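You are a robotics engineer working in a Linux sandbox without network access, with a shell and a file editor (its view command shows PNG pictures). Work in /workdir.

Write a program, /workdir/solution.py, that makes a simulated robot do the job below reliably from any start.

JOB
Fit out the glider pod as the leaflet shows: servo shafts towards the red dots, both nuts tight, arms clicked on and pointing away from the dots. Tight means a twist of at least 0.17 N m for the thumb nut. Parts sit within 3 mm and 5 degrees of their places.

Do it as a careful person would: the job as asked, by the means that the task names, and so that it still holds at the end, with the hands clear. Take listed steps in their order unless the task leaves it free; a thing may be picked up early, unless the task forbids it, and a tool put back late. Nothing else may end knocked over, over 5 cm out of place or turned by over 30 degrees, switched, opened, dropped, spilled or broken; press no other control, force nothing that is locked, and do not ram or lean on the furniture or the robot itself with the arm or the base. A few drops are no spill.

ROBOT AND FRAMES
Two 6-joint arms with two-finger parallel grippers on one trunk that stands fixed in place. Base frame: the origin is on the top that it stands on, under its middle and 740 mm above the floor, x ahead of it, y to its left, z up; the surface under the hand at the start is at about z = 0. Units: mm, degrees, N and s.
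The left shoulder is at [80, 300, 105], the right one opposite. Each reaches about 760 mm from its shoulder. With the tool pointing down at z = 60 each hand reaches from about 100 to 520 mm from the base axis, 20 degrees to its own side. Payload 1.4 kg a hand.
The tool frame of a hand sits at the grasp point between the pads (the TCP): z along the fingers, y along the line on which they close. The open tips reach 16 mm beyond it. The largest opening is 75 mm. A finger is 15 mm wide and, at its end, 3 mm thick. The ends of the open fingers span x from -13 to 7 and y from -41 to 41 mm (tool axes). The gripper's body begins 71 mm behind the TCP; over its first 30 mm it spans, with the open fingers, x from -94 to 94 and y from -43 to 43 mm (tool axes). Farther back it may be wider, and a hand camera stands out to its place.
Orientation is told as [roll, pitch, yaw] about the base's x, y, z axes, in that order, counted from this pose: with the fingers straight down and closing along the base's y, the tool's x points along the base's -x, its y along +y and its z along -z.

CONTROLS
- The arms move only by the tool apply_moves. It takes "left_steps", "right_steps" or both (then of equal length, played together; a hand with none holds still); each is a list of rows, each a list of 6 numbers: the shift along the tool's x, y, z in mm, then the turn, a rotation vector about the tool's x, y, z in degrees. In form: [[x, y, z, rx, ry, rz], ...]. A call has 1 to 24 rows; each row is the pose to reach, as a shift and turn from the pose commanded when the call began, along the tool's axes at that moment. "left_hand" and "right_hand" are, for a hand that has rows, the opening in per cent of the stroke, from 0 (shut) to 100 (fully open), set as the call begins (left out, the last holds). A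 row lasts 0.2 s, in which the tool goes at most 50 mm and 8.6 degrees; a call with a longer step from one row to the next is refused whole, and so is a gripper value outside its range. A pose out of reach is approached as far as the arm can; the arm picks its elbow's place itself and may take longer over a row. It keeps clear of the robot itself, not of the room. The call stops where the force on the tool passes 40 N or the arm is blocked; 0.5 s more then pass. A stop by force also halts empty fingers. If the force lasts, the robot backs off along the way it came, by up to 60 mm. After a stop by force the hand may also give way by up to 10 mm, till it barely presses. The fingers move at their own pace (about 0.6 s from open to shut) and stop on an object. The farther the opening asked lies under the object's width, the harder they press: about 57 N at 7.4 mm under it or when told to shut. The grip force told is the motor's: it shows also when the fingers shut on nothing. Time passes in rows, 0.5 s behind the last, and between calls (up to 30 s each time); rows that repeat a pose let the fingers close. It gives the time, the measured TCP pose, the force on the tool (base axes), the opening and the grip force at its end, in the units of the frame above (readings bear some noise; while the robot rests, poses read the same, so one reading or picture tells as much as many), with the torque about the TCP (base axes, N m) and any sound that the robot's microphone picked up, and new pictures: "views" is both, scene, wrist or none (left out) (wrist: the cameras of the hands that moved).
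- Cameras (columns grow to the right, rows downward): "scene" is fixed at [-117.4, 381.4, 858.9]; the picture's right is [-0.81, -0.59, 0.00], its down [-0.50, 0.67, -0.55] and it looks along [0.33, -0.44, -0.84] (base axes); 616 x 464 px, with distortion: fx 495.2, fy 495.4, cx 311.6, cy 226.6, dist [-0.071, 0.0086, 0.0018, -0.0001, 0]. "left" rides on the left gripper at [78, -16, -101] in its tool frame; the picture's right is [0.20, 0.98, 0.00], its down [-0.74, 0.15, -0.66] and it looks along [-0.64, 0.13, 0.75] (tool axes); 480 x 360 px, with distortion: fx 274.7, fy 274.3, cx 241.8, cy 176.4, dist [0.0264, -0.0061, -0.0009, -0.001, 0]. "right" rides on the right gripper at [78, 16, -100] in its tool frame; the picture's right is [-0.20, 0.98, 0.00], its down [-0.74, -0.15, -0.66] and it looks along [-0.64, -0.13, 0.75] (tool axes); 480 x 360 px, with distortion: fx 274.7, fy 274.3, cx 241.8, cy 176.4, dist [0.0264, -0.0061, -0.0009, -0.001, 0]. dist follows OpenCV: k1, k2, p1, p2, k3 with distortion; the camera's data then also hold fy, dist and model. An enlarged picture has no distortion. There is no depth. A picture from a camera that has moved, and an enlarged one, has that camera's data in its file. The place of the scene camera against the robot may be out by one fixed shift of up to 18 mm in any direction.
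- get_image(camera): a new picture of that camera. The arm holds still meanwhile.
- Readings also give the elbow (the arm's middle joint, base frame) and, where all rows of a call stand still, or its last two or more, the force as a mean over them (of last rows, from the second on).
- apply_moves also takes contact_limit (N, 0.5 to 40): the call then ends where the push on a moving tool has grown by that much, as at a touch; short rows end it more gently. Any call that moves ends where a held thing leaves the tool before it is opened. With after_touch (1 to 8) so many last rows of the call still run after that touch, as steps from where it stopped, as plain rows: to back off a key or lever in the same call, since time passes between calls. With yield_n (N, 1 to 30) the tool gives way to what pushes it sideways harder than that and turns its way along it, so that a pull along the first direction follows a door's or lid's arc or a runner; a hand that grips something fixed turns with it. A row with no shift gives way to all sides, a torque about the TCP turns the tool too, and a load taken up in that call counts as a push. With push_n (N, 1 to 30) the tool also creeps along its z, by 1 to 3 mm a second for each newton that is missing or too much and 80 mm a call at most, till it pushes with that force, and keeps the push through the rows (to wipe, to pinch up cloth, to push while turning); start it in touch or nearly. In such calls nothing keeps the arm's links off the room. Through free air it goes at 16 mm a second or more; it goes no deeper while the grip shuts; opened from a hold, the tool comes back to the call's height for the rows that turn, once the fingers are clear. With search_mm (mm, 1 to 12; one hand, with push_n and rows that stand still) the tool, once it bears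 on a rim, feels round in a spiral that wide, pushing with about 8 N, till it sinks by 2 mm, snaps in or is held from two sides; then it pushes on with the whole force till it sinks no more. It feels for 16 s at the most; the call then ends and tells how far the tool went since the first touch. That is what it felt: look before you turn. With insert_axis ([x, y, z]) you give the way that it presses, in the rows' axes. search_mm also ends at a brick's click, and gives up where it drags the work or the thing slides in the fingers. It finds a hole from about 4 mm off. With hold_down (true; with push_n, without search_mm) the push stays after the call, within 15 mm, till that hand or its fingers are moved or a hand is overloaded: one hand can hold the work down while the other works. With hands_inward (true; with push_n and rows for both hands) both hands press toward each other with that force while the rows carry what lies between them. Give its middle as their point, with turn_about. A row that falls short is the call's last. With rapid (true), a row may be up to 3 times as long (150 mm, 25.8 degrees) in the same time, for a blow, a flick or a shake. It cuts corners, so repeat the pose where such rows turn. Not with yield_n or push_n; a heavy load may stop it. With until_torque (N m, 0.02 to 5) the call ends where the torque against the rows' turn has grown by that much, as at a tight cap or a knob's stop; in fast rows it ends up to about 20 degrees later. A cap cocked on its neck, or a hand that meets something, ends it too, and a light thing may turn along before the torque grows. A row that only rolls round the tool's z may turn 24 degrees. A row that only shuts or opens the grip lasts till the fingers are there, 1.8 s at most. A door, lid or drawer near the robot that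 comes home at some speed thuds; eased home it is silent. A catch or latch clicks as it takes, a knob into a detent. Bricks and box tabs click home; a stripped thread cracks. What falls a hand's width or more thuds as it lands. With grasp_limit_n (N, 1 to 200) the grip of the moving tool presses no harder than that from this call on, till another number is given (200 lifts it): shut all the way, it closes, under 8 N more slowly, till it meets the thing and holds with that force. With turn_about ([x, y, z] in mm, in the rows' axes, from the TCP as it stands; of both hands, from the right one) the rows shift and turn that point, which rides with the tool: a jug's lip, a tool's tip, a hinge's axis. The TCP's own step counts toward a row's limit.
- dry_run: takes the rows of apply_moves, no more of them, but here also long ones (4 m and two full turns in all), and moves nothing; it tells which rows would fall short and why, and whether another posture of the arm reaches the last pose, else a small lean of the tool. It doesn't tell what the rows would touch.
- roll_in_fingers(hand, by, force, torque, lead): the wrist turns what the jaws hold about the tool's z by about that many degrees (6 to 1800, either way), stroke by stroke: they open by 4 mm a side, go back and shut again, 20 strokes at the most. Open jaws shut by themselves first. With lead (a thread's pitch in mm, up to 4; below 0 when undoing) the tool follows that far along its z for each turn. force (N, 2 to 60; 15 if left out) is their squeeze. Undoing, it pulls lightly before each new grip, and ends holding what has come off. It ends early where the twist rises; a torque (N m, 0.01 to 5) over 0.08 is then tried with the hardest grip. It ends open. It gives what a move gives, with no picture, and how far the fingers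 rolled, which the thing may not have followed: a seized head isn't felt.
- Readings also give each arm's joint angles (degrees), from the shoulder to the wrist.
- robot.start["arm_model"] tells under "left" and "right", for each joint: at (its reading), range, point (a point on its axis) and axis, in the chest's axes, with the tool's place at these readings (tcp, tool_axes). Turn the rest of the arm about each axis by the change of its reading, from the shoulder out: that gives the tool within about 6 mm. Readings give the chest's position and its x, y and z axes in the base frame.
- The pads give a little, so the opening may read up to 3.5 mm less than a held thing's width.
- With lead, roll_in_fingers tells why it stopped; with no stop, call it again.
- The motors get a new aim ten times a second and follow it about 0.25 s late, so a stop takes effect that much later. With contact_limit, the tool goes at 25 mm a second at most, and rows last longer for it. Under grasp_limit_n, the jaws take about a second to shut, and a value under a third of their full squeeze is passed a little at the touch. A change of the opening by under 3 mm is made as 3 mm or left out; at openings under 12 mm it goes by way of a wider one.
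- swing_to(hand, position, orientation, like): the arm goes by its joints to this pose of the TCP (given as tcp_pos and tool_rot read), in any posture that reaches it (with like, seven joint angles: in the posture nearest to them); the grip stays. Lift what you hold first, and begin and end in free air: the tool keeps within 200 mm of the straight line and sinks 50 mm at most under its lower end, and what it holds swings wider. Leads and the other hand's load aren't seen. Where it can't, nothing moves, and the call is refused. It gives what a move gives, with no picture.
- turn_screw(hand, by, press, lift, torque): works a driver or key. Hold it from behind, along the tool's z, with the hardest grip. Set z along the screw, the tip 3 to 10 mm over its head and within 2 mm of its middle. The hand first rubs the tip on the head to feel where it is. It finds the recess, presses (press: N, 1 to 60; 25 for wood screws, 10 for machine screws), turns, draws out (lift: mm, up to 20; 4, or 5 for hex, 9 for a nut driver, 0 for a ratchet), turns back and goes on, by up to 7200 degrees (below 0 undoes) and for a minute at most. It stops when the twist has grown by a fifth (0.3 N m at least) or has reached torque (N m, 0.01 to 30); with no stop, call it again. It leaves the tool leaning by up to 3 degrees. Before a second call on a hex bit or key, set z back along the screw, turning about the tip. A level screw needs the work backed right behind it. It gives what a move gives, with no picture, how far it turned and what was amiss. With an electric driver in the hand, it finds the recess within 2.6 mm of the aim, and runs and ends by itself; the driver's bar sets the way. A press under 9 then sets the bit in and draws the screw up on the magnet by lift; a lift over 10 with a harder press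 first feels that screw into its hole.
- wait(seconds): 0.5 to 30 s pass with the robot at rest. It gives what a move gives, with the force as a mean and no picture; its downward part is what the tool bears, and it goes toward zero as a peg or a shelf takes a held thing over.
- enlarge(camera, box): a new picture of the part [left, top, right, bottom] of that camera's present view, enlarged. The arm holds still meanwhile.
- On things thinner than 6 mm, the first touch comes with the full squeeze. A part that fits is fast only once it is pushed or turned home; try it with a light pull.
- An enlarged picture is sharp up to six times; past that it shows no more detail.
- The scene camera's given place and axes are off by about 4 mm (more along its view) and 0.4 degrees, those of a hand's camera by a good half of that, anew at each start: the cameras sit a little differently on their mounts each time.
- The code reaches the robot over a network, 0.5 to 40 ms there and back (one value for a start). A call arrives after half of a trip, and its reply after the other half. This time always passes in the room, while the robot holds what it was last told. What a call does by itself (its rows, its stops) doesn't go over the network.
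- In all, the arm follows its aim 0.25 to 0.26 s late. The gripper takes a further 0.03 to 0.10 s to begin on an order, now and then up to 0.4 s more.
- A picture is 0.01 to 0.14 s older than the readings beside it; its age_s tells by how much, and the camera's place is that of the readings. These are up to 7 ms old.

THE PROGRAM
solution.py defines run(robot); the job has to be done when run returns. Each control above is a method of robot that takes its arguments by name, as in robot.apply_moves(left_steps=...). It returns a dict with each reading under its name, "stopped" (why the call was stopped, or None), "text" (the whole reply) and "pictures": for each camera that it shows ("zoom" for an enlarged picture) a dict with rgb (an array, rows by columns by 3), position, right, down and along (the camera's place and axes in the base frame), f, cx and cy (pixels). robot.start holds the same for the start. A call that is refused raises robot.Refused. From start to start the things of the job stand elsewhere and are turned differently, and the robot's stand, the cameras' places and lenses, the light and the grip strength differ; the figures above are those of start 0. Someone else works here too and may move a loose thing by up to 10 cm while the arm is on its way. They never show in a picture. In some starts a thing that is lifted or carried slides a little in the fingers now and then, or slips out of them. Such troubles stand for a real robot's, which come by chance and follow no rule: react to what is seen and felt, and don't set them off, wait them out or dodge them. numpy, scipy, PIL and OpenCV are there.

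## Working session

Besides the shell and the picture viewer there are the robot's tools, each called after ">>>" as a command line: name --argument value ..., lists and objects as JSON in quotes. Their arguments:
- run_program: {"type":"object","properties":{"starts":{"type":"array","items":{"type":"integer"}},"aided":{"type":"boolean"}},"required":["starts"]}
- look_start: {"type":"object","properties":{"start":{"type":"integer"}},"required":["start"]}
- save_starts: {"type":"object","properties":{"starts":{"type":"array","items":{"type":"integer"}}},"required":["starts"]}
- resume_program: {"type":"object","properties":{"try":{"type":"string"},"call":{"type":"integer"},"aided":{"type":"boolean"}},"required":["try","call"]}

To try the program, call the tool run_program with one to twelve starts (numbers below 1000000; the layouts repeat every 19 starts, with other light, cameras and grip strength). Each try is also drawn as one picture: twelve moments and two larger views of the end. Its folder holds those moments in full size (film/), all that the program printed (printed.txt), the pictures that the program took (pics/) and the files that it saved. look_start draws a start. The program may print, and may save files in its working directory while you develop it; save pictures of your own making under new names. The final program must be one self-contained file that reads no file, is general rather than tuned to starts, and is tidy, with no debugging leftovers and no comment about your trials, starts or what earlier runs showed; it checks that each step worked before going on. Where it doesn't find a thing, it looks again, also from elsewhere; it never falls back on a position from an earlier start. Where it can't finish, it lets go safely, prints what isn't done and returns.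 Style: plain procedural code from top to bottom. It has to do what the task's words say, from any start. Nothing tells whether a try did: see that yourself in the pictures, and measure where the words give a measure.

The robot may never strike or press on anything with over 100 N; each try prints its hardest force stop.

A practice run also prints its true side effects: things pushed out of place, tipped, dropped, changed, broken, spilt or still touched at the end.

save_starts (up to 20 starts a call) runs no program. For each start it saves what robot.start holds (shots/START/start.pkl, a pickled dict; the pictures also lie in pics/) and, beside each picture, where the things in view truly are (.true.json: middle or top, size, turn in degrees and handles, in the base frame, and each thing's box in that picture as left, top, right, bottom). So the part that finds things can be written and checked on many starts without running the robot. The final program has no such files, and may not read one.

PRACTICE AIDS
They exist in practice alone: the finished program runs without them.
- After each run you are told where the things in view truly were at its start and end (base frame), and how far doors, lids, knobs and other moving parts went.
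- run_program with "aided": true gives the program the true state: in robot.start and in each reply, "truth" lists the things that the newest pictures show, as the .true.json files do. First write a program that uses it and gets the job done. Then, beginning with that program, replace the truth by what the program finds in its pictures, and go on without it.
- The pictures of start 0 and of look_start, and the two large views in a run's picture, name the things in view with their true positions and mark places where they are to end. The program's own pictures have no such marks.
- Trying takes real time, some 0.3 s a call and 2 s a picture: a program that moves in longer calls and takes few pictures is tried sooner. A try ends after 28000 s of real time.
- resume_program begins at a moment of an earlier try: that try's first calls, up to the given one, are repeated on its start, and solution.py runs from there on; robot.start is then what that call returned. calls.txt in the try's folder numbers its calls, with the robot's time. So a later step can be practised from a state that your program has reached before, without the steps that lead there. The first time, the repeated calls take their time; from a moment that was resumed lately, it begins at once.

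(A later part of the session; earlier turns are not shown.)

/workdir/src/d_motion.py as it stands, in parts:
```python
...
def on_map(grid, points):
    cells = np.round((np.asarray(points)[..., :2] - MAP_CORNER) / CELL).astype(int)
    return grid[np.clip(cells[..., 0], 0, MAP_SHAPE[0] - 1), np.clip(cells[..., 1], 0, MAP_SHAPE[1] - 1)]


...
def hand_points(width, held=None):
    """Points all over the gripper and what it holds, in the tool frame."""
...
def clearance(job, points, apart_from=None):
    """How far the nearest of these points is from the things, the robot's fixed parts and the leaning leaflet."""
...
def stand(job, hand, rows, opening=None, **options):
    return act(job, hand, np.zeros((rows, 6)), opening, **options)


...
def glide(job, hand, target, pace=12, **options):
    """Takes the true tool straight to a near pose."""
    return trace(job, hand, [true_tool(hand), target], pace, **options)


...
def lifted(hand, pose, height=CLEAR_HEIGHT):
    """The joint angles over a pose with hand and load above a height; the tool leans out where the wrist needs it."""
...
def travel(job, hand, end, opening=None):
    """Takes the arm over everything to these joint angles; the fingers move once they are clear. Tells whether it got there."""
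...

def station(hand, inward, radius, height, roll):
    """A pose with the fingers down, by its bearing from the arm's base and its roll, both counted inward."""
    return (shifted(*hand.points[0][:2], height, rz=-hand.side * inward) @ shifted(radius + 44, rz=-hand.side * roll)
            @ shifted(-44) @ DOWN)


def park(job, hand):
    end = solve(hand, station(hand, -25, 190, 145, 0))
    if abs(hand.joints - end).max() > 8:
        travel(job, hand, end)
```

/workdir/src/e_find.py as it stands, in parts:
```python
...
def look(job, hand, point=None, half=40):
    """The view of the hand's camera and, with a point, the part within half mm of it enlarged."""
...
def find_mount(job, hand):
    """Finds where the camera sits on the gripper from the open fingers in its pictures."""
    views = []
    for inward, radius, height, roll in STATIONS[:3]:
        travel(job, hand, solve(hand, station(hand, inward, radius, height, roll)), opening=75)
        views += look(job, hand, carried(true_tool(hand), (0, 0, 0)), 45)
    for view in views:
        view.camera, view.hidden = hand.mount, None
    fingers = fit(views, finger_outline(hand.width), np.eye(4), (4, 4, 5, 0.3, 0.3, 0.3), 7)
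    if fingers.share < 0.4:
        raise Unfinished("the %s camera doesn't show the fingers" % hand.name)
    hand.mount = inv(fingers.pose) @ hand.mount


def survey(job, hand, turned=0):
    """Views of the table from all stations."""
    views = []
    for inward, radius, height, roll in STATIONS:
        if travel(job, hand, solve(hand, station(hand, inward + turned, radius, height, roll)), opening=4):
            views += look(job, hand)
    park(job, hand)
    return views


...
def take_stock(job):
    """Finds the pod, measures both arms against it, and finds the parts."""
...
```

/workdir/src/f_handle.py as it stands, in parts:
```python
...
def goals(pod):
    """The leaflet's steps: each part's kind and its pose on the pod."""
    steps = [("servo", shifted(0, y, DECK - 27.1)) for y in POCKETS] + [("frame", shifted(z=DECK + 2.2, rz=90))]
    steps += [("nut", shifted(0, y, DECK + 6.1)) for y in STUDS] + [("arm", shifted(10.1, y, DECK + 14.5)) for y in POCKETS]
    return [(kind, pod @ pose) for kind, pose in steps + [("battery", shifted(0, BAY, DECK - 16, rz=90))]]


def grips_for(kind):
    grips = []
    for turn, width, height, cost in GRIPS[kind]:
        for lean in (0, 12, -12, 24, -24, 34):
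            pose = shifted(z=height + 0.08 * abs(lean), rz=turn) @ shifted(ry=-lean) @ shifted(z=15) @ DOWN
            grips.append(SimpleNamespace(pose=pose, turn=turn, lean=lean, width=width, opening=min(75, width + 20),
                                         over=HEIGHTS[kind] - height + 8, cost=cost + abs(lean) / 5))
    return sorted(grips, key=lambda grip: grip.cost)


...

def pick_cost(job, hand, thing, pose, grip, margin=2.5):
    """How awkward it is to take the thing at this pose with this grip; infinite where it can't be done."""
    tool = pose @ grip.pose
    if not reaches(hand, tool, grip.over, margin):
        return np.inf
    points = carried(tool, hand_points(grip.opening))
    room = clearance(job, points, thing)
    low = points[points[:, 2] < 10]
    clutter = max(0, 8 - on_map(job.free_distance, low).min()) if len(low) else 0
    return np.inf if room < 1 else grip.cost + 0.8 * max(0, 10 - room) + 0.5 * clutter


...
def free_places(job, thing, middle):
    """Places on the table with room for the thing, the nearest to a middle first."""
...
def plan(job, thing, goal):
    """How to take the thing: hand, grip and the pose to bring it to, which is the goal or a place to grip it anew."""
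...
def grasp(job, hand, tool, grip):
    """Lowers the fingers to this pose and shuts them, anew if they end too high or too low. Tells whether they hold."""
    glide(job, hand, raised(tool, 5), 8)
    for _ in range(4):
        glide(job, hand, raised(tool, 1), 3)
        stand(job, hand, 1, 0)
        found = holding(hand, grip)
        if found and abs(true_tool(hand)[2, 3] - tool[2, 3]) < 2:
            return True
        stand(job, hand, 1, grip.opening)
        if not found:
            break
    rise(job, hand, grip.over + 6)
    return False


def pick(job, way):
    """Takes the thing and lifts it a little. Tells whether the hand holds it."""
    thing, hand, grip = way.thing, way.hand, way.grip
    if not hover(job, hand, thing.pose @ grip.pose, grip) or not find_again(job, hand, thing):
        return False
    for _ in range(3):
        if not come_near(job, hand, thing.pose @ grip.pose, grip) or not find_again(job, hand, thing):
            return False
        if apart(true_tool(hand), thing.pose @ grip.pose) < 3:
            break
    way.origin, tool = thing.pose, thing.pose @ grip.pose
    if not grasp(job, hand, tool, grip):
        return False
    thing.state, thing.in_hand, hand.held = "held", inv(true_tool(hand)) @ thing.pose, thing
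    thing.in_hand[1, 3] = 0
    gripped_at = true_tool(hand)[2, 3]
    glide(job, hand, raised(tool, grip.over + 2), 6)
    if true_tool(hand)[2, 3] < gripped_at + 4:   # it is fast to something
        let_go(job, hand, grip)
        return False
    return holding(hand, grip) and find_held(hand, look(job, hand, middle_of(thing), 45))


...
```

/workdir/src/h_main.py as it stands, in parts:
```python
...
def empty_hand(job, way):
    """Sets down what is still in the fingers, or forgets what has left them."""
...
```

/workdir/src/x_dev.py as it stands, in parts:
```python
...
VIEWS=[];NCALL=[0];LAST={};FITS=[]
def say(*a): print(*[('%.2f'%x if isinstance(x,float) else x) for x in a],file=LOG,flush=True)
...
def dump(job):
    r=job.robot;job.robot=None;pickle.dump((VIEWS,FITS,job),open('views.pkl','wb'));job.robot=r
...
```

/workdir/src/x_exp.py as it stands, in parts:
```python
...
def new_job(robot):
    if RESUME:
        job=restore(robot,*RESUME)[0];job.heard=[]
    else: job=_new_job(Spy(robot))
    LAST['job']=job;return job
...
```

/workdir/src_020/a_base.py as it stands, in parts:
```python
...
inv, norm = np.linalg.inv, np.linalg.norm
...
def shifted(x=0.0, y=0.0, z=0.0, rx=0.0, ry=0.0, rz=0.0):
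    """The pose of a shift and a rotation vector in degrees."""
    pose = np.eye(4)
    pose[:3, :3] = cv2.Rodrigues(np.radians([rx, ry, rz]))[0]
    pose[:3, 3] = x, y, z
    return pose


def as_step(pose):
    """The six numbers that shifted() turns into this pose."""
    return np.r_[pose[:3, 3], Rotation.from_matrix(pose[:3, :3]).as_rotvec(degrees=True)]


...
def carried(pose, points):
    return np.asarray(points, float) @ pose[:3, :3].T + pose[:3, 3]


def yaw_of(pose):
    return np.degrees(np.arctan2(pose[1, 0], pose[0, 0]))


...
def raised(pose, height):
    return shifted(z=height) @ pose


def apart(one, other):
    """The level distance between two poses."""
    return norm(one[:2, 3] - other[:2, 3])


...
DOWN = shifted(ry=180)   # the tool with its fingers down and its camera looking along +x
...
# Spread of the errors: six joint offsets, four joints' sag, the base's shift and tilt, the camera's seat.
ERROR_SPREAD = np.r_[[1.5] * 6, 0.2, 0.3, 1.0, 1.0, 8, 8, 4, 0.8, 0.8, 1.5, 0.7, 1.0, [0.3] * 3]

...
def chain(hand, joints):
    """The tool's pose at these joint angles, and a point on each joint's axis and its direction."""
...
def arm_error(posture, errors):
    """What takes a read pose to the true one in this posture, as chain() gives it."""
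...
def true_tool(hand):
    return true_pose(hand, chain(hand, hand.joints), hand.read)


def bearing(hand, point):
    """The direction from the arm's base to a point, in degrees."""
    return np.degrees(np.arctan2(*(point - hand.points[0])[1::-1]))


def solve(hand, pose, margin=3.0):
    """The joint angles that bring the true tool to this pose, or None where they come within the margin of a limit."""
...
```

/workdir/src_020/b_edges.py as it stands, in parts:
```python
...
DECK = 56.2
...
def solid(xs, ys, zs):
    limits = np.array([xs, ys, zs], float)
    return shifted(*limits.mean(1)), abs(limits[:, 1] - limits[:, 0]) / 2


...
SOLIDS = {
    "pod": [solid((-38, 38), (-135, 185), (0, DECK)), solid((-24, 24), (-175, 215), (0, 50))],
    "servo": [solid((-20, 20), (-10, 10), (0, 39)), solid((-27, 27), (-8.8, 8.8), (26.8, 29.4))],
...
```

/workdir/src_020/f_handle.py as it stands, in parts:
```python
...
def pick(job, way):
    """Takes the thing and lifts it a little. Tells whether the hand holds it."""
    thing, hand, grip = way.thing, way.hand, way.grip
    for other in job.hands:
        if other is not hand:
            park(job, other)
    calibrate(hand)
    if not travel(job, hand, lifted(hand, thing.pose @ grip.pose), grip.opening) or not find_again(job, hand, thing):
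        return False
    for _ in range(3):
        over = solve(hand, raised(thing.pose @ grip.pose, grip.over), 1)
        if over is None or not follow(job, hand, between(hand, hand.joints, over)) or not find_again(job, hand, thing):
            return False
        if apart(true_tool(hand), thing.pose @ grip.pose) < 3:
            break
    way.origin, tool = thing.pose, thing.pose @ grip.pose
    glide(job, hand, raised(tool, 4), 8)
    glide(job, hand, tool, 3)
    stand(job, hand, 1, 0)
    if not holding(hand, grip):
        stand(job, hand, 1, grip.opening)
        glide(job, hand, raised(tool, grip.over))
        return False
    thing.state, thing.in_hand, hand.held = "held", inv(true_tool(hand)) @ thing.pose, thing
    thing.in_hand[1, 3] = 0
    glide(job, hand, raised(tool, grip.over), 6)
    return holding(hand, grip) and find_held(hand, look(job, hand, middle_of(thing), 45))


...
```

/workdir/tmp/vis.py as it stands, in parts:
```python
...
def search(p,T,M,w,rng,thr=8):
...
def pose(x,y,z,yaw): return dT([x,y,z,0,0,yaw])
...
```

```bash
cd /workdir && ls runs/022_start116 && cat runs/022_start116/printed.txt | tail -20 && cut -c1-220 runs/022_start116/log.txt | tail -30; cat tmp/sm.py; cat tmp/lib0.py
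```

```text
calls.txt
film
film.png
log.txt
pics
printed.txt
solution.py
views.pkl
    try: _run(robot)
         ~~~~^^^^^^^
  File "solution.py", line 1318, in run
    take_stock(job)
    ~~~~~~~~~~^^^^^
  File "solution.py", line 1409, in take_stock
    if not RESUME: _take_stock(job)
                   ~~~~~~~~~~~^^^^^
  File "solution.py", line 1379, in g
    r=f(*a,**k);after(r,*a,**k);return r
  File "solution.py", line 858, in take_stock
    views += measure_arm(job, hand)
             ~~~~~~~~~~~^^^^^^^^^^^
  File "solution.py", line 792, in measure_arm
    park(job, hand)
    ~~~~^^^^^^^^^^^
  File "solution.py", line 651, in park
    if abs(hand.joints - end).max() > 8:
           ~~~~~~~~~~~~^~~~~
TypeError: unsupported operand type(s) for -: 'float' and 'NoneType'
    v0 find_mount sh 0.87 414 [-1.8  -0.98 -2.07  0.23  0.37  0.3 ]
  survey left
    v11 find_mount sh 0.87 413 [-0.78 -2.02 -1.5  -0.1   0.4   0.03]
  survey right
END 95
# sm.py RUN : one-line-per-event summary of the troubles in each try
import glob,re,sys,os
for d in sorted(glob.glob(f'/workdir/runs/{sys.argv[1]}_start*'),key=lambda s:int(s.split('start')[1])):
    L=open(d+'/log.txt').read().split('\n');out=[];lined=0
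    for l in L:
        w=l.split()
        if l.startswith('WAY'): out.append(' |%s%s%s%s%s'%(w[2][0],w[1],w[3][0].upper(),'' if w[5]=='0' else '/'+w[5],'' if w[6]=='True' else ' relay'));lined=0;shut=0
        elif ' lined ' in l:
            lined+=1
            if 'False' in l: out.append('LINE!')
            elif lined>1: out.append('re')
        elif 'shut dz' in l:
            shut+=1
            if shut>1: out.append('g')
        elif re.search('(pick|enter|click|screw|in_place|again) False',l): out.append(re.search('(pick|enter|click|screw|in_place|again) False',l)[1].upper()+'!')
        elif 'STOP' in l and 'torque grew' not in l: out.append('STOP(%s %s)'%(w[0],re.sub(r'.*?hand\): ','',l,count=1)[:48]))
        elif 'leant' in l: out.append('LEANT'+w[0])
        elif 'heard' in l and 'snap' not in l: out.append('H(%s)'%re.search('heard:? (.{0,20})',l)[1])
        elif 'survey' in l and out: out.append('survey')
    print(d.split('start')[1],open(d+'/printed.txt').read().strip()[-90:].replace('\n',' '),'::',' '.join(out)[:int(sys.argv[2]) if len(sys.argv)>2 else 520])
import glob as _g
exec(''.join(open(f).read() for f in sorted(_g.glob('/workdir/src/[a-h]_*.py'))))
import pickle
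from PIL import Image
np.set_printoptions(precision=2,suppress=True,linewidth=200)
from vis import tile
def bright(rgb): return np.clip(255*(rgb/255.)**.75,0,255).astype(np.uint8)
def overlay(view,outline,pose,sc=1,solids=()):
    im=cv2.resize(bright(view.rgb),None,fx=sc,fy=sc,interpolation=cv2.INTER_CUBIC)
    for u in (edge_places(view,visible_part(view,outline,pose,solids),pose)[1]+.5)*sc-.5: cv2.circle(im,(int(u[0]*8),int(u[1]*8)),8,(255,0,255),-1,cv2.LINE_AA,3)
    return im
```

```bash
cd /workdir && cat tmp/t_plan.py; cat tmp/ov.py; ls tmp | tr '\n' ' '; ls shots | tr '\n' ' '; ls runs | wc -l; df -h /workdir | tail -1
```

```text
from lib0 import *
import json,sys,time
NAMES={'standard servo':'servo','clamp frame':'frame','receiver battery':'battery','servo arm':'arm','thumb nut':'nut'}
def truth_job(n):
    st=pickle.load(open(f'/workdir/shots/{n}/start.pkl','rb'))
    things={}
    for c in('scene','left','right'):
        for t in json.load(open(f'/workdir/shots/{n}/pics/000_{c}.true.json'))['things']: things[(t['name'],tuple(t['centre']))]=t
    job=SimpleNamespace(things=[],hands=[new_hand(st,h) for h in('left','right')])
    free=np.ones(MAP_SHAPE,np.uint8)
    for t in things.values():
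        k=NAMES.get(t['name']);x,y,z=t['centre'];yaw=t['yaw']
        if k=='frame': job.pod=new_thing('pod',shifted(x-129,y+85),'fitted');job.things.append(job.pod);p=shifted(x,y,16,rz=90)
        elif k=='arm': p=shifted(x+10.5,y,16)
        elif k=='servo': p=shifted(x,y,rz=yaw+90)
        elif k: p=shifted(x,y,t['foot_top_z'][0],rz=yaw)
        if k: job.things.append(new_thing(k,p,"loose"))
        r=cv2.boxPoints((((y-MAP_CORNER[1])/CELL,(x-MAP_CORNER[0])/CELL),(t['size'][1]/CELL,t['size'][0]/CELL),-yaw))
        cv2.fillConvexPoly(free,r.astype(np.int32),0)
    px,py=job.pod.pose[:2,3]
    cells=np.indices(MAP_SHAPE).transpose(1,2,0)*CELL+MAP_CORNER
    free[(abs(cells[...,0]-px)<50)&(abs(cells[...,1]-py-20)<200)]=0
    free[(abs(cells[...,0]-px-49)<90)&(abs(cells[...,1]-py+243)<32)]=0
    job.free_distance=CELL*cv2.distanceTransform(free,cv2.DIST_L2,3)
    job.leaflet_distance=np.full(MAP_SHAPE,500.)
    return job
if __name__=='__main__':
  for n in range(19):
    job=truth_job(n);P=job.pod.pose;out=[];t0=time.time()
    for kind,goal in goals(P):
        ways=[plan(job,t,goal) for t in job.things if t.kind==kind and t.state=='loose']
        ways=[w for w in ways if w]
        if not ways: out.append(kind[0]+':NONE' if any(t.kind==kind and t.state=='loose' for t in job.things) else kind[0]+':-');continue
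        w=min(ways,key=lambda w:w.cost);s=''
        if not w.final:
            s='%s%d/%d>'%(w.hand.name[0],w.grip.lean,w.grip.width);w.thing.pose=w.pose;w=plan(job,w.thing,goal)
        out.append(kind[0]+':'+s+'%s%d'%(w.hand.name[0],w.grip.lean)+('' if w.final else '!')+('/%d'%w.grip.width if w.grip.width in(40,52) else '')+('(%.0f)'%(w.cost-w.grip.cost) if w.cost-w.grip.cost>2 else ''))
        w.thing.pose,w.thing.state=w.pose,'fitted'
    print(n,P[:2,3],' '.join(out),'%.0fs'%(time.time()-t0))
# ov.py RUN ncols view[:0|1] ...  overlays all logged fits of these views
from lib0 import *
import sys
V,F,job=pickle.load(open(f'/workdir/runs/{sys.argv[1]}/views.pkl','rb'));ims=[]
for a in sys.argv[3:]:
    i,j=(list(map(int,a.split(':')))+[-1])[:2];v=V[i][j];im=bright(v.rgb).copy()
    if v.hidden is not None: cv2.drawContours(im,cv2.findContours(v.hidden.astype(np.uint8),0,1)[0],-1,(0,120,255),1)
    for f,col in zip([f for f in F if f['view']==i],[(255,0,255),(0,255,255),(255,128,0),(0,255,0)]*3):
        v.camera=f['cams'][j]
        for u in edge_places(v,visible_part(v,f['outline'],f['guess'],f['solids']),f['pose'])[1]: cv2.circle(im,(int(u[0]*8),int(u[1]*8)),8,col,-1,cv2.LINE_AA,3)
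    cv2.putText(im,a,(3,14),0,0.5,(255,0,255),1);ims.append(im)
tile(ims,int(sys.argv[2]))
Ts.pkl Ts2.pkl a.png b.png ba.py ba2.py cal1.py cal2.py cal3.py cal4.py cal5.py cal_006_start0.pkl cal_006_start4.pkl cal_006_start9.pkl cover.py fing.py fing2.py kin.py lib0.py lm.py m0.png m12.png m18.png m6.png m_fing.py m_rest.py m_servo.py m_servo2.py meas.py mg.py mont.py ov.py reach.py sm.py t1.py t2.py t3.py t_bat.py t_bay.py t_cand.py t_held.py t_inh.py t_j.py t_map.py t_near.py t_nut.py t_ortho.py t_plan.py t_plan2.py t_pos.py t_slide.py t_spot.py t_stat.py t_stock.py vis.py 0 1 10 11 12 13 14 15 16 17 18 2 3 4 5 6 7 8 9 50
/dev/vda        252G  7.7G   74G  10% /
```

```bash
cd /workdir/tmp && cat > t_116.py <<'E'
from lib0 import *
V,F,job=pickle.load(open('/workdir/runs/022_start116/views.pkl','rb'))
print(job.pod.pose[:3,3],yaw_of(job.pod.pose),len(V))
for h in job.hands:
    print(h.name,h.errors,len(h.sightings))
    for posture,read,seen in h.sightings: print('   ',as_step(inv(seen)@arm_error(posture,h.errors)@read@shifted(*h.errors[15:])), as_step(inv(seen)@read))
    for m in (3,2,1,0): print(m,solve(h,station(h,-25,190,145,0),m))
E
OMP_NUM_THREADS=1 python t_116.py
```

```text
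[285.1   10.86   0.  ] -5.805935541999647 29
left [ 5.03  1.   -0.26 -2.89 -0.68  5.04  0.02 -0.09  0.56  0.21 16.54 33.96 -2.82 -0.1  -1.58 -0.58  0.07  0.15  0.35  0.07 -0.12] 9
    [-0.05 -0.05  0.15 -0.03  0.1  -0.02] [ 5.45 -1.16 -1.32 -3.07  2.42  0.07]
    [-0.02  0.11 -0.88  0.38  0.07  0.13] [-8.34  1.41 -4.52  0.41  3.21  0.2 ]
    [ 0.18 -0.05 -0.06 -0.01  0.03 -0.03] [ 4.11  1.32 -2.25 -2.87  2.61  0.09]
    [ 0.16  0.03  0.17 -0.13 -0.3  -0.12] [-4.2  -2.74 -0.22 -3.76  0.19 -0.1 ]
    [-0.26 -0.25  0.09 -0.15  0.07 -0.1 ] [-4.65  4.38  2.53 -2.58  2.67 -0.11]
    [ 0.1   0.19 -0.24  0.02 -0.14  0.14] [-4.89 14.56 -1.66  0.22  2.88  0.12]
    [ 0.73  0.47  0.31 -0.11 -0.11 -0.2 ] [ 0.83  6.34 -2.93  2.49  1.5  -0.07]
    [-0.66 -0.51  0.1  -0.26  0.5   0.13] [-1.93  2.84  2.39  2.61  1.78  0.22]
    [-0.09  0.01  0.14  0.21 -0.14  0.09] [-1.71  9.12 -2.36  1.55  2.64  0.16]
3 None
2 [-22.35 -13.67 112.3   85.29  91.61   2.53]
1 [-22.35 -13.67 112.3   85.29  91.61   2.53]
0 [-22.35 -13.67 112.3   85.29  91.61   2.53]
right [0. 0. 0. 0. 0. 0. 0. 0. 0. 0. 0. 0. 0. 0. 0. 0. 0. 0. 0. 0. 0.] 1
    [-11.84  -8.45  -1.43  -0.23  -0.13  -5.58] [-11.84  -8.45  -1.43  -0.23  -0.13  -5.58]
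3 [-24.98  -8.17 107.66  80.51  90.     0.01]
2 [-24.98  -8.17 107.66  80.51  90.     0.01]
1 [-24.98  -8.17 107.66  80.51  90.     0.01]
0 [-24.98  -8.17 107.66  80.51  90.     0.01]
```

```bash
cd /workdir && for s in 114 117 121 123; do echo == $s; grep -n -B3 -A2 "left the tool" runs/022_start$s/log.txt | cut -c1-230; done; cat tmp/t_slide.py | head -30; head -c 600 runs/022_start121/calls.txt
```

```text
== 114
36-    shut dz 1.53 [-0.23 -0.99 -1.53] 19.00
37-    v45 find_held sh 0.88 114 [-0.14  0.09 -0.04 -0.15 -0.41  0.05]
38-  #172 pick True  F [ 0.4 -0.4 -1.3] M [0.   0.03 0.03] w 19.00 56.60 t 232.60
39:  #173 apply_moves STOP stopped in row 6 (left hand): the held thing left the tool; the commanded pose is now the measured one heard: thud | stopped in row 6 (left hand): the held thing left the tool; the commanded pose is now 
40-WAY #173 servo right 20 0 True [ 393.15 -120.05    2.29] 19.85
41-    v46 find_again sh 0.96 134 [-0.04 -3.46 -2.54 -0.   -0.01  0.66]
--
138-    shut dz 1.20 [ 0.21 -0.28 -1.21] 23.20
139-    v94 find_held sh 0.72 63 [ 0.07 -0.18 -0.    0.   -0.   -0.03]
140-  #389 pick True  F [ 0.7  1.3 -1.3] M [-0.02 -0.02 -0.02] w 23.20 57.20 t 463.10
141:  #390 apply_moves STOP stopped in row 16 (right hand): the held thing left the tool; the commanded pose is now the measured one stopped in row 16 (right hand): the held thing left the tool; the commanded pose is now the measu
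142-WAY #390 nut right 24 0 True [ 407.69 -293.45   -3.06] 177.52
143-    v95 find_again sh 0.57 50 [ 2.05  0.41  5.92  0.   -0.   -0.01]
== 117
65-    v55 find_again sh 0.91 120 [-0.06  0.12 -0.53  0.   -0.01  0.06]
66-    v55 find_again sh 0.92 121 [-0.13  0.1  -0.42  0.   -0.01  0.15]
67-    shut dz 1.72 [ 0.69  0.34 -1.82] 19.10
68:  #226 apply_moves STOP stopped in row 5 (left hand): the held thing left the tool; the commanded pose is now the measured one stopped in row 5 (left hand): the held thing left the tool; the commanded pose is now the measured o
69-  #226 pick False  F [ 0.7  0.1 -2.2] M [ 0.01 -0.01  0.  ] w 0.00 40.40 t 290.70
70-  survey left
== 121
72-    shut dz -0.77 [ 0.66 -1.14  0.79] 18.90
73-    v58 find_held sh 0.92 120 [-0.11  0.15 -0.14  0.03 -0.02 -0.76]
74-  #232 pick True  F [-0.4 -0.2 -1. ] M [-0.02 -0.04  0.02] w 18.90 58.00 t 265.10
75:  #233 apply_moves STOP stopped in row 5 (left hand): the held thing left the tool; the commanded pose is now the measured one stopped in row 5 (left hand): the held thing left the tool; the commanded pose is now the measured o
76-  survey left
77-  survey right
== 123
414-    shut dz -0.40 [ 0.72 -0.25 -0.04] 28.20
415-    v148 find_held sh 0.95 91 [-0.34  0.16 -0.   -0.02  0.03 -0.1 ]
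416-  #954 pick True  F [-1.7  0.7 -1.3] M [-0.01 -0.01  0.  ] w 28.20 55.10 t 1199.00
417:  #955 apply_moves STOP stopped in row 5 (left hand): the held thing left the tool; the commanded pose is now the measured one stopped in row 5 (left hand): the held thing left the tool; the commanded pose is now the measured 
418-  survey left
419-  survey right
import glob,re,sys,numpy as np
n=0
for f in sorted(sum((glob.glob(f'/workdir/runs/{r}*/log.txt') for r in sys.argv[1:]),[])):
    kind=None;out=[];first=False
    for l in open(f):
        if l.startswith('WAY'): kind=l.split()[2]
        if 'pick True' in l: first=True;n+=1
        m=re.match(r'\s+(v\d+) find_held sh (\S+) \d+ \[(.*)\]',l)
        if m and first:
            d=np.array(m[3].split(),float);first=False
            if (np.linalg.norm(d[:3])>0.7 or np.linalg.norm(d[3:])>1.2): out.append('%s %s %s %s'%(kind,m[1],m[2],np.round(d,1)))
    if out: print(f.split('/')[3],*out[:5],sep=' ; ')
print(n,'carries')
1 1.6 s apply_moves
2 2.5 s wait
3 2.6 s get_image
4 2.6 s enlarge
5 6.3 s apply_moves
6 7.3 s wait
7 7.3 s get_image
8 7.3 s enlarge
9 9.7 s apply_moves
10 10.7 s wait
11 10.7 s get_image
12 10.7 s enlarge
13 13.3 s apply_moves
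14 14.3 s wait
15 14.3 s get_image
16 18.1 s apply_moves
17 19.1 s wait
18 19.1 s get_image
19 21.4 s apply_moves
20 22.4 s wait
21 22.4 s get_image
22 24.2 s apply_moves
23 25.2 s wait
24 25.2 s get_image
25 28.9 s apply_moves
26 29.9 s wait
27 29.9 s get_image
28 35.3 s apply_moves
29 36.3 s wait
30 36.3 s get_image
31 41.2 s apply_moves
32 42.2 s wait
33 42.2 s get_
```

```bash
cd /workdir/tmp && cat > t_cen.py <<'E'
from lib0 import *
import glob
for d in sorted(glob.glob('/workdir/runs/022_start*')):
    try: job,_=pickle.load(open(sorted(glob.glob(d+'/ck_*.pkl'),key=lambda s:int(s.split('_')[-1][:-4]))[0],'rb'))
    except Exception as e: continue
    l,r=[h.points[0]+h.errors[10:13] for h in job.hands]
    G=shifted(*((l+r)/2)[:2],rz=np.degrees(np.arctan2(*(l-r)[1::-1]))-90)@shifted(-job.hands[0].points[0][0])
    P=inv(G)@job.pod.pose
    print(d[-3:],job.pod.pose[:2,3],'%.1f'%yaw_of(job.pod.pose),'->',P[:2,3],'%.1f'%yaw_of(P),job.hands[0].errors[[0,10,11,12]],job.hands[1].errors[[0,10,11,12]])
E
OMP_NUM_THREADS=1 python t_cen.py
```

```text
112 [184.95   3.08] 1.3 -> [186.42   0.11] -0.3 [-1.15 -9.81  3.3  -0.19] [ 0.81  6.97 -4.55  1.19]
113 [278.38  -2.24] -1.5 -> [281.47  -4.82] -0.8 [ 1.74  0.87  2.71 -2.86] [-1.09 -6.9   8.25 -0.01]
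114 [178.68   3.37] 1.4 -> [181.03  -0.65] -0.6 [ -0.76 -13.01   0.93   0.95] [ 1.97  8.41 -1.7   0.21]
115 [277.76   2.81] -1.8 -> [286.97  -2.95] -0.7 [ 1.75 -3.26  9.95 -3.56] [ -1.25 -14.96  10.43  -2.04]
117 [185.51 -91.7 ] -3.5 -> [ 187.13 -103.94] -1.2 [ 3.76 14.44 14.85 -0.03] [-2.86 -9.22 19.57  0.05]
118 [287.55 -96.04] 0.3 -> [278.59 -99.84] 0.1 [-0.57  7.54  3.66 -0.2 ] [-0.12  9.67  2.4  -0.85]
119 [177.43   1.  ] -1.0 -> [182.18  -0.78] 0.5 [0.96 3.21 7.95 0.96] [ -0.71 -12.59   2.19   0.84]
120 [231.33  36.49] -1.6 -> [233.46  53.73] 1.6 [ 1.85 12.23 -6.98  0.79] [ -0.99 -22.05  -7.35  -1.57]
121 [279.45   6.16] 1.0 -> [287.64  -2.91] -1.2 [ -0.31 -19.48  -0.75  -3.22] [ 0.45  3.21  1.62 -0.37]
123 [282.35  90.95] -0.4 -> [277.98 103.44] 1.0 [ 0.88  9.21 -7.99 -0.69] [-1.04 -5.38 -6.5  -1.02]
126 [287.25  78.91] 1.5 -> [270.09 106.44] 2.0 [ -1.2   18.85 -27.05   0.99] [  1.05  13.6  -24.5   -0.93]
```

```bash
cd /workdir && python - <<'E'
import json,glob,collections
D=collections.defaultdict(list)
for n in range(19):
    for t in json.load(open(f'shots/{n}/pics/000_scene.true.json'))['things']: D[t['name']].append(t)
for k,v in D.items(): print(k,len(v),v[0]['size'],v[0]['foot_top_z'],v[0]['centre'], {x for x in v[0]})
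E
cat src/x_dry.py; cat tmp/vis.py
```

```text
standard servo 56 [20.0, 54.0, 46.0] [0.0, 46.0] [398.0, -132.0, 23.0] {'foot_top_z', 'centre', 'yaw', 'box', 'size', 'tilt', 'name'}
clamp frame 19 [202.0, 56.0, 4.0] [16.0, 20.0] [314.0, -85.0, 18.0] {'foot_top_z', 'centre', 'yaw', 'box', 'size', 'tilt', 'name'}
receiver battery 18 [52.0, 29.0, 29.0] [0.0, 29.0] [245.0, 281.0, 15.0] {'foot_top_z', 'centre', 'yaw', 'box', 'size', 'tilt', 'name'}
servo arm 56 [12.0, 33.0, 10.0] [16.0, 26.0] [182.0, -243.0, 21.0] {'foot_top_z', 'centre', 'yaw', 'box', 'size', 'tilt', 'name'}
thumb nut 34 [25.0, 24.0, 13.0] [0.0, 13.0] [404.0, -300.0, 7.0] {'foot_top_z', 'centre', 'yaw', 'box', 'size', 'tilt', 'name'}
top spar 38 [312.0, 6.0, 6.0] [12.0, 18.0] [294.0, 343.0, 15.0] {'foot_top_z', 'centre', 'yaw', 'box', 'size', 'tilt', 'name'}
trailing edge strip 19 [328.0, 13.0, 12.0] [12.0, 24.0] [294.0, 405.0, 18.0] {'foot_top_z', 'centre', 'yaw', 'box', 'size', 'tilt', 'name'}
leading edge strip 19 [328.0, 14.0, 16.0] [12.0, 28.0] [294.0, 436.0, 20.0] {'foot_top_z', 'centre', 'yaw', 'box', 'size', 'tilt', 'name'}
slotted spar 38 [328.0, 4.0, 14.0] [12.0, 26.0] [294.0, 467.0, 19.0] {'foot_top_z', 'centre', 'yaw', 'box', 'size', 'tilt', 'name'}
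glider leaflet 6 [420.0, 193.0, 265.0] [0.0, 265.0] [544.0, -6.0, 133.0] {'foot_top_z', 'centre', 'yaw', 'box', 'size', 'tilt', 'name'}
wing joiner rod 1 [130.0, 8.0, 8.0] [20.0, 28.0] [467.0, 625.0, 24.0] {'foot_top_z', 'centre', 'yaw', 'box', 'size', 'tilt', 'name'}

def run(robot):
    job=new_job(robot);R=[]
    for hand in job.hands: park(job,hand) if 0 else follow(job,hand,between(hand,hand.joints,solve(hand,station(hand,-25,190,145,0))))
    for name,x,y in (('right',129,-355),('right',121,-199),('right',149,-111),('right',52,-100),('left',101,48),('left',129,-355)):
        hand=job.hands[name=='right']
        for lean in (0,-12,-24,-34,-45,-55,24,45):
            for turn in range(0,360,20):
                tool=shifted(x,y,4.5+0.08*abs(lean),rz=turn)@shifted(ry=-lean)@shifted(z=15)@DOWN
                q=solve(hand,tool,1);q2=solve(hand,raised(tool,18),1)
                if q is None or q2 is None: continue
                up=lifted(hand,tool)
                if up is None: up=q2
                path=[hand.joints+(up-hand.joints)*s for s in (.17,.33,.5,.67,.83,1)]+[q2,q]
                here=chain(hand,hand.joints)[0]
                rows=[as_step(inv(here)@chain(hand,j)[0]).tolist() for j in path]
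                try: r=robot.dry_run(**{name+'_steps':rows})
                except robot.Refused as e: r={'text':'REFUSED %s'%e}
                R.append((name,x,y,lean,turn,q,r))
    pickle.dump(R,open('R.pkl','wb'))
import numpy as np, cv2, pickle
from scipy.spatial.transform import Rotation as Rot
from scipy.optimize import least_squares
from PIL import Image
np.set_printoptions(precision=2,suppress=True,linewidth=200)
def camT(p):
    T=np.eye(4); R=np.stack([p['right'],p['down'],p['along']],1); T[:3,:3]=Rot.from_matrix(R).as_matrix(); T[:3,3]=p['position']; return T
def proj(p,T,X):
    c=(np.asarray(X,float)-T[:3,3])@T[:3,:3]; x=c[...,0]/c[...,2]; y=c[...,1]/c[...,2]
    if 'dist' in p:
        k1,k2,p1,p2,k3=p['dist']; r2=np.minimum(x*x+y*y,2); g=1+k1*r2+k2*r2*r2
        x,y=x*g+2*p1*x*y+p2*(r2+2*x*x),y*g+p1*(r2+2*y*y)+2*p2*x*y
    return np.stack([p['f']*x+p['cx'],p.get('fy',p['f'])*y+p['cy']],-1)
def rays(p,T,uv):
    uv=np.asarray(uv,float).reshape(-1,1,2)
    K=np.array([[p['f'],0,p['cx']],[0,p.get('fy',p['f']),p['cy']],[0,0,1]])
    n=cv2.undistortPoints(uv,K,np.asarray(p.get('dist',np.zeros(5)),float)).reshape(-1,2)
    return np.c_[n,np.ones(len(n))]@T[:3,:3].T
def onz(p,T,uv,z):
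    d=rays(p,T,uv); return T[:3,3]+d*((z-T[2,3])/d[:,2])[:,None]
def tri(obs):
    A=np.zeros((3,3));b=np.zeros(3)
    for p,T,uv in obs:
        d=rays(p,T,uv)[0];d/=np.linalg.norm(d);M=np.eye(3)-np.outer(d,d);A+=M;b+=M@T[:3,3]
    return np.linalg.solve(A,b)
def ortho(p,T,x0,x1,y0,y1,z,s):
    xs=np.arange(x1,x0,-1/s);ys=np.arange(y1,y0,-1/s)
    X,Y=np.meshgrid(xs,ys,indexing='ij');uv=proj(p,T,np.stack([X,Y,X*0+z],-1)).astype(np.float32)
    return cv2.remap(p['rgb'],uv[...,0],uv[...,1],cv2.INTER_CUBIC)
def dT(v):
    T=np.eye(4);T[:3,:3]=Rot.from_rotvec(np.radians(v[3:6])).as_matrix();T[:3,3]=v[:3];return T
from scipy.ndimage import map_coordinates
def seg(a,b,step=2.0,trim=1.0):
    a=np.array(a,float);b=np.array(b,float);return a,b
def line(a,b,n,trim=0.1):
    a=np.array(a,float);b=np.array(b,float);t=np.linspace(trim,1-trim,n)[:,None]
    d=(b-a)/np.linalg.norm(b-a);return np.c_[a+(b-a)*t,np.tile(d,(n,1))]
def poly(pts,z,n=8):
    return np.vstack([line([*pts[i],z],[*pts[(i+1)%len(pts)],z],n) for i in range(len(pts))])
def rect(cx,cy,a,b,z,n=8): return poly([(cx-a,cy-b),(cx+a,cy-b),(cx+a,cy+b),(cx-a,cy+b)],z,n)
def circ(cx,cy,r,z,n=12,a0=0,a1=360):
    t=np.radians(a0+(a1-a0)*(np.arange(n)+.5)/n);return np.c_[cx+r*np.cos(t),cy+r*np.sin(t),t*0+z,-np.sin(t),np.cos(t),t*0]
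def search(p,T,M,w,rng,thr=8):
    # M: points+tangents, ccw seen from above; w: rgb weight, positive= brighter inside
    uv=proj(p,T,M[:,:3]);t=proj(p,T,M[:,:3]+0.1*M[:,3:6])-uv;t/=np.linalg.norm(t,axis=1)[:,None]
    n=np.c_[t[:,1],-t[:,0]]  # inward
    s=np.arange(-rng-1.5,rng+1.51,0.5)
    g=p['rgb'].astype(np.float32)
    prof=0
    for k in (-1,0,1):
        q=uv[:,None]+n[:,None]*s[None,:,None]+k*t[:,None]
        q=q.astype(np.float32)
        prof=prof+cv2.remap(g,q[...,0],q[...,1],cv2.INTER_LINEAR,borderMode=cv2.BORDER_REPLICATE)/3
    v=np.einsum('nsc,nc->ns',prof,w)
    d=v[:,4:]-v[:,:-4];ss=s[2:-2]
    i=1+np.argmax(d[:,1:-1]*(1-0.3*(ss[1:-1]/rng)**2),1);r=np.arange(len(M))
    a,b,c=d[r,i-1],d[r,i],d[r,i+1]
    o=ss[i]+0.25*np.clip((a-c)/np.minimum(a-2*b+c,-1e-6),-2,2)
    H,W=g.shape[:2]
    ok=(b>thr)&(uv[:,0]>3)&(uv[:,0]<W-4)&(uv[:,1]>3)&(uv[:,1]<H-4)&(((M[:,:3]-T[:3,3])@T[:3,2])>10)
    return uv+n*o[:,None],n,ok
def draw(p,T,X,sc=2,col=(255,0,255)):
    im=cv2.resize(p['rgb'],None,fx=sc,fy=sc,interpolation=cv2.INTER_CUBIC)
    X=X[((X-T[:3,3])@T[:3,2])>10]
    for u in (proj(p,T,X)+.5)*sc-.5:
        if abs(u).max()<5000: cv2.circle(im,(int(u[0]*8),int(u[1]*8)),8,col,-1,cv2.LINE_AA,3)
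    return im
def og(p,T,x0,x1,y0,y1,z,s,step=10,O=None):
    if O is not None: T=np.linalg.inv(O)@T
    im=ortho(p,T,x0,x1,y0,y1,z,s)
    for x in range(int(np.ceil(x0/step))*step,int(x1)+1,step):
        r=int(round((x1-x)*s));cv2.line(im,(0,r),(8,r),(255,0,255),1);cv2.putText(im,str(x),(9,r+4),0,.35,(255,0,255))
        for y in range(int(np.ceil(y0/step))*step,int(y1)+1,step):
            c=int(round((y1-y)*s));cv2.circle(im,(c,r),1,(0,255,255),-1)
    for y in range(int(np.ceil(y0/step))*step,int(y1)+1,step*2):
        c=int(round((y1-y)*s));cv2.putText(im,str(y),(c-8,10),0,.35,(255,0,255))
    return im
def pose(x,y,z,yaw): return dT([x,y,z,0,0,yaw])
def tile(ims,n,out='/workdir/tmp/a.png'):
    h=max(i.shape[0] for i in ims);w=max(i.shape[1] for i in ims)
    M=np.zeros((h*((len(ims)+n-1)//n),w*n,3),np.uint8)
    for k,i in enumerate(ims): M[k//n*h:k//n*h+i.shape[0],k%n*w:k%n*w+i.shape[1]]=i
    Image.fromarray(M).save(out)
```

View /workdir/shots/17/pics/000_scene.png

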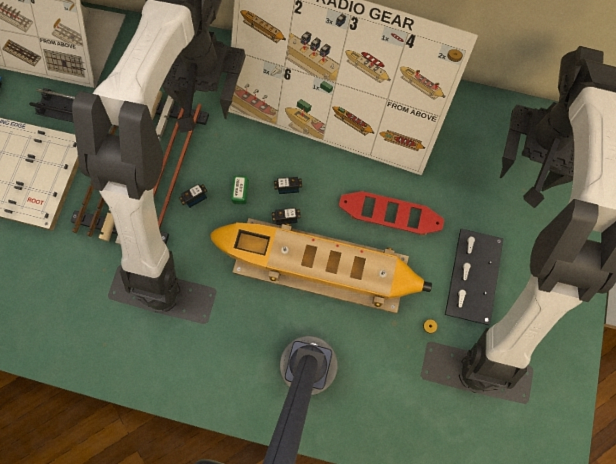

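```bash
cd /workdir/tmp && cat > t_R.py <<'E'
import pickle,collections,re
R=pickle.load(open('/workdir/runs/023_start112/R.pkl','rb'))
print(R[0][6].keys())
C=collections.Counter(r[6]['text'] for r in R)
C2=collections.OrderedDict()
for t,n in C.most_common(): C2.setdefault(re.sub(r'\d+(\.\d+)?','N',t),[t,0])[1]+=n
for k,(t,n) in list(C2.items())[:12]: print(n,repr(t[:420]))
D=collections.defaultdict(str)
for name,x,y,lean,turn,q,r in R:
    t=r['text'];D[name,x,y,lean]+=' %d%s'%(turn,'' if 'every row' in t else 'x' if re.search(r'8 \(',t) else '?')
for k,v in D.items():
    if k[1:3] in((129,-355),(121,-199)) and k[0]=='right': print(k,v)
E
python t_R.py
```

```text
dict_keys(['stopped', 'text', 'right hand would fall short', 'pictures'])
160 'every row is in reach'
14 "right hand would fall short: row 7, 8 (row 7: the arm would meet the robot's body; short by 37.0 mm and 0.0 degrees; no clear posture reaches the last pose from here)"
12 "right hand would fall short: row 5, 6, 7, 8 (row 5: the arm would meet the robot's body; short by 9.0 mm and 6.0 degrees; no clear posture reaches the last pose from here)"
18 "right hand would fall short: row 6, 7, 8 (row 6: the arm would meet the robot's body; short by 26.0 mm and 21.0 degrees; no clear posture reaches the last pose from here)"
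6 "right hand would fall short: row 6, 7, 8 (row 6: the arm would meet the robot's body; short by 3.0 mm and 1.0 degrees; no clear posture reaches the last pose from here; it does with the tool turned by [0.0, 30.0, 0.0] degrees about the base axes)"
5 "right hand would fall short: row 6, 7, 8 (row 6: the arm would meet the robot's body; short by 13.0 mm and 6.0 degrees; no clear posture reaches the last pose from here; it does with the tool turned by [6.0, 14.0, -2.0] degrees about the base axes)"
5 "right hand would fall short: row 7, 8 (row 7: the arm would meet the robot's body; short by 58.0 mm and 0.0 degrees; no clear posture reaches the last pose from here; it does with the tool turned by [-22.0, 19.0, 6.0] degrees about the base axes)"
6 "right hand would fall short: row 7, 8 (row 7: the arm would meet the robot's body; short by 63.0 mm and 0.0 degrees; no clear posture reaches the last pose from here; it does with the tool turned by [10.0, 28.0, 0.0] degrees about the base axes)"
3 "right hand would fall short: row 8 (row 8: the arm would meet the robot's body; short by 18.0 mm and 0.0 degrees; no clear posture reaches the last pose from here; it does with the tool turned by [0.0, 15.0, 0.0] degrees about the base axes)"
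2 "right hand would fall short: row 6, 7, 8 (row 6: the arm would meet the robot's body; short by 10.0 mm and 4.0 degrees; no clear posture reaches the last pose from here; it does with the tool turned by [-5.0, 14.0, 0.0] degrees about the base axes)"
16 "right hand would fall short: row 7, 8 (row 7: the arm would meet the robot's body; short by 35.0 mm and 10.0 degrees; another posture of the arm reaches the last pose)"
2 "right hand would fall short: row 8 (row 8: the arm would meet the robot's body; short by 18.0 mm and 2.0 degrees; no clear posture reaches the last pose from here; it does with the tool turned by [-10.0, 12.0, 0.0] degrees about the base axes)"
('right', 129, -355, -12)  0x 20x 260x 280x 300x 320x 340x
('right', 129, -355, -24)  0x 20x 40x 240x 260x 280x 300x 320x 340x
('right', 129, -355, -34)  0x 20x 40x 240x 260x 280x 300x 320x 340x
('right', 129, -355, -45)  0 20 40x 60x 220x 240x 260x 280x 300? 320x 340x
('right', 129, -355, -55)  0 20 40 60x 220x 240x 260x 280x 300? 320x 340
('right', 121, -199, 0)  0x 20 40x 60x 80x 100x 120x
('right', 121, -199, -12)  0 20 40 60x 80x 100x 120x 140x 340x
('right', 121, -199, -24)  0 20 40 60 80x 100x 120x 140x 320x 340x
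('right', 121, -199, -34)  0 20 40 60 80x 100x 120x 140x 160x 320x 340
('right', 121, -199, -45)  0 20 40 60 80x 100x 120x 140x 160x 320? 340
('right', 121, -199, -55)  0 20 40 60 80x 100x 120x 140x 160x 320? 340
('right', 121, -199, 24)  320x
```

```bash
cd /workdir && cp -r src src_022 && python - <<'E'
import re
def sub(f,a,b,n=1):
    s=open(f).read(); assert s.count(a)>=1,(f,a); open(f,'w').write(s.replace(a,b) if n==0 else s.replace(a,b,n))
sub('src/a_base.py',"np.r_[[1.5] * 6, 0.2, 0.3, 1.0, 1.0, 8, 8, 4,","np.r_[3, 1.5, 1.5, 2, 2, 2.5, 0.2, 0.3, 1.0, 1.0, 16, 16, 4,")
sub('src/b_edges.py','''    "pod": [solid((-38, 38), (-135, 185), (0, DECK)), solid((-24, 24), (-175, 215), (0, 50))],''',
'''    "pod": [solid((-38, 38), (-135, 185), (0, DECK)), solid((-24, 24), (-182, 236), (0, 50)), solid((-56, 56), (-137, 182), (0, 14)),
            solid((-56, 56), (-107, -83), (0, 46)), solid((-56, 56), (88, 112), (0, 46))],''')
sub('src/d_motion.py','''    """A pose with the fingers down, by its bearing from the arm's base and its roll, both counted inward."""
    return (shifted(*hand.points[0][:2], height, rz=-hand.side * inward) @ shifted(radius + 44, rz=-hand.side * roll)
            @ shifted(-44) @ DOWN)


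def park(job, hand):
    end = solve(hand, station(hand, -25, 190, 145, 0))
    if abs(hand.joints - end).max() > 8:
''','''    """The joint angles with the fingers down, by their bearing from the arm's base and their roll, both counted inward."""
    wrist = shifted(*hand.points[0][:2], height, rz=-hand.side * inward) @ shifted(radius + 44, rz=-hand.side * roll)
    return lifted(hand, wrist @ shifted(-44) @ DOWN)


def park(job, hand):
    end = station(hand, -25, 190, 145, 0)
    if end is not None and abs(hand.joints - end).max() > 8:
''')
sub('src/e_find.py',"solve(hand, station(hand, inward, radius, height, roll))","station(hand, inward, radius, height, roll)")
sub('src/e_find.py',"solve(hand, station(hand, inward + turned, radius, height, roll))","station(hand, inward + turned, radius, height, roll)")
sub('src/f_handle.py',"for lean in (0, 12, -12, 24, -24, 34):","for lean in (0, 12, -12, 24, -24, 34, -34, 45, -45, -55):")
sub('src/f_handle.py','''def pick_cost(''','''def allowed(job, hand, tool):
    """Asks the robot, which keeps its arms off its own body, whether it would go down to this pose and a little past it."""
    if min(norm(tool[:2, 3]), norm(tool[:2, 3] - hand.points[0][:2])) > 250:
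        return True
    over, end = lifted(hand, tool), solve(hand, shifted(-4, 0, -3) @ tool, 0)
    if over is None or end is None:
        return False
    path = [*np.linspace(hand.joints, over, 7)[1:], *np.linspace(over, end, 3)[1:]]
    rows = [as_step(inv(chain(hand, hand.joints)[0]) @ chain(hand, joints)[0]).tolist() for joints in path]
    answer = job.robot.dry_run(**{hand.name + "_steps": rows})["text"]
    return "body" not in answer or "%d (" % len(rows) not in answer


def pick_cost(''')
sub('src/f_handle.py',"    return np.inf if room < 1 else grip.cost + 0.8 * max(0, 10 - room) + 0.5 * clutter",
"    if room < 1 or not allowed(job, hand, tool):\n        return np.inf\n    return grip.cost + 0.8 * max(0, 10 - room) + 0.5 * clutter")
sub('src/f_handle.py','''        glide(job, hand, raised(tool, 1), 3)
        stand(job, hand, 1, 0)''','''        glide(job, hand, tool, 3)
        if norm(true_tool(hand)[:3, 3] - tool[:3, 3]) > 5:
            break
        stand(job, hand, 1, 0)''')
sub('src/f_handle.py','''        if apart(true_tool(hand), thing.pose @ grip.pose) < 3:
            break
''','''        if apart(true_tool(hand), thing.pose @ grip.pose) < 3:
            break
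    else:
        return False
''')
E
cat > src/x_drop.py <<'E'

def run(robot):
    job=new_job(robot)
    try:
        take_stock(job);seed=int(abs(job.pod.pose[0,3])*1000);rng=np.random.default_rng(seed)
        for k,(kind,goal) in enumerate(goals(job.pod.pose)):
            ways=[w for w in (plan(job,t,goal) for t in job.things if t.kind==kind and t.state=='loose') if w]
            if not ways: say('noway',kind);continue
            way=job.way=min(ways,key=lambda w:w.cost);hand,thing=way.hand,way.thing
            say('WAY #%d'%NCALL[0],kind,hand.name,way.grip.width,way.grip.lean,way.final,thing.pose[:3,3])
            if not pick(job,way): empty_hand(job,way);continue
            low=kind=='frame' or (kind in('arm','nut') and k%2==0 and k!=8)
            height=16 if low else 55;az=rng.uniform(0,2*np.pi) if kind in('arm','nut') else 0;tilt=0 if low else rng.uniform(30,60)*rng.choice([-1,1])
            end=None
            if kind=='frame': places=[thing.pose[:3,3]*(1,1,0)+(d,0,0) for d in (85,70)]
            else: places=[p for p in free_places(job,thing,thing.pose[:3,3]*(1,1,0)) if on_map(job.free_distance,p)>45]
            for place in places:
                for roll in (0,45,-45,90,-90):
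                    for sg in (1,-1):
                        pose=shifted(*place[:2],height,rz=yaw_of(thing.pose) if kind=='frame' else bearing(hand,place)+roll-yaw_of(way.grip.pose@DOWN))@shifted(rx=sg*tilt*np.cos(az),ry=sg*tilt*np.sin(az))
                        tool=pose@inv(thing.in_hand);pts=carried(tool,hand_points(75,thing))
                        if end is None and pts[:,2].min()>8 and clearance(job,pts)>12 and lifted(hand,tool) is not None: end=solve(hand,tool,2)
                if end is not None: break
            if end is None: say('noplace',kind);empty_hand(job,way);continue
            travel(job,hand,end);stand(job,hand,3,way.grip.width+(5 if low else 20));hand.held=None;thing.state='fitted'
            thing.pose=shifted(*place[:2],rz=yaw_of(thing.pose))
            say('DROP',kind,height,tilt,place,float(yaw_of(thing.pose)))
            for roll in (0,50):
                tool=shifted(*place[:2],85,rz=bearing(hand,place)+roll*hand.side)@DOWN
                if travel(job,hand,lifted(hand,tool,70),75):
                    look(job,hand,place+(0,0,8),55)
                    for t in LAST.get('truth',[]):
                        if kind in t['name'] and (kind!='servo' or 'arm' not in t['name']) and norm(np.array(t['centre'][:2])-place[:2])<70: say('  T v%d'%(len(VIEWS)-1),t['name'],t['centre'],t['yaw'],t['tilt'],t['size'],t['foot_top_z'])
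            for o in job.hands: park(job,o)
    finally: dump(job)
E
echo "RESUME=None" > src/x_res.py; ./build.sh src/x_dev.py src/x_exp.py src/x_res.py src/x_drop.py
```

```text
1476 solution.py
```

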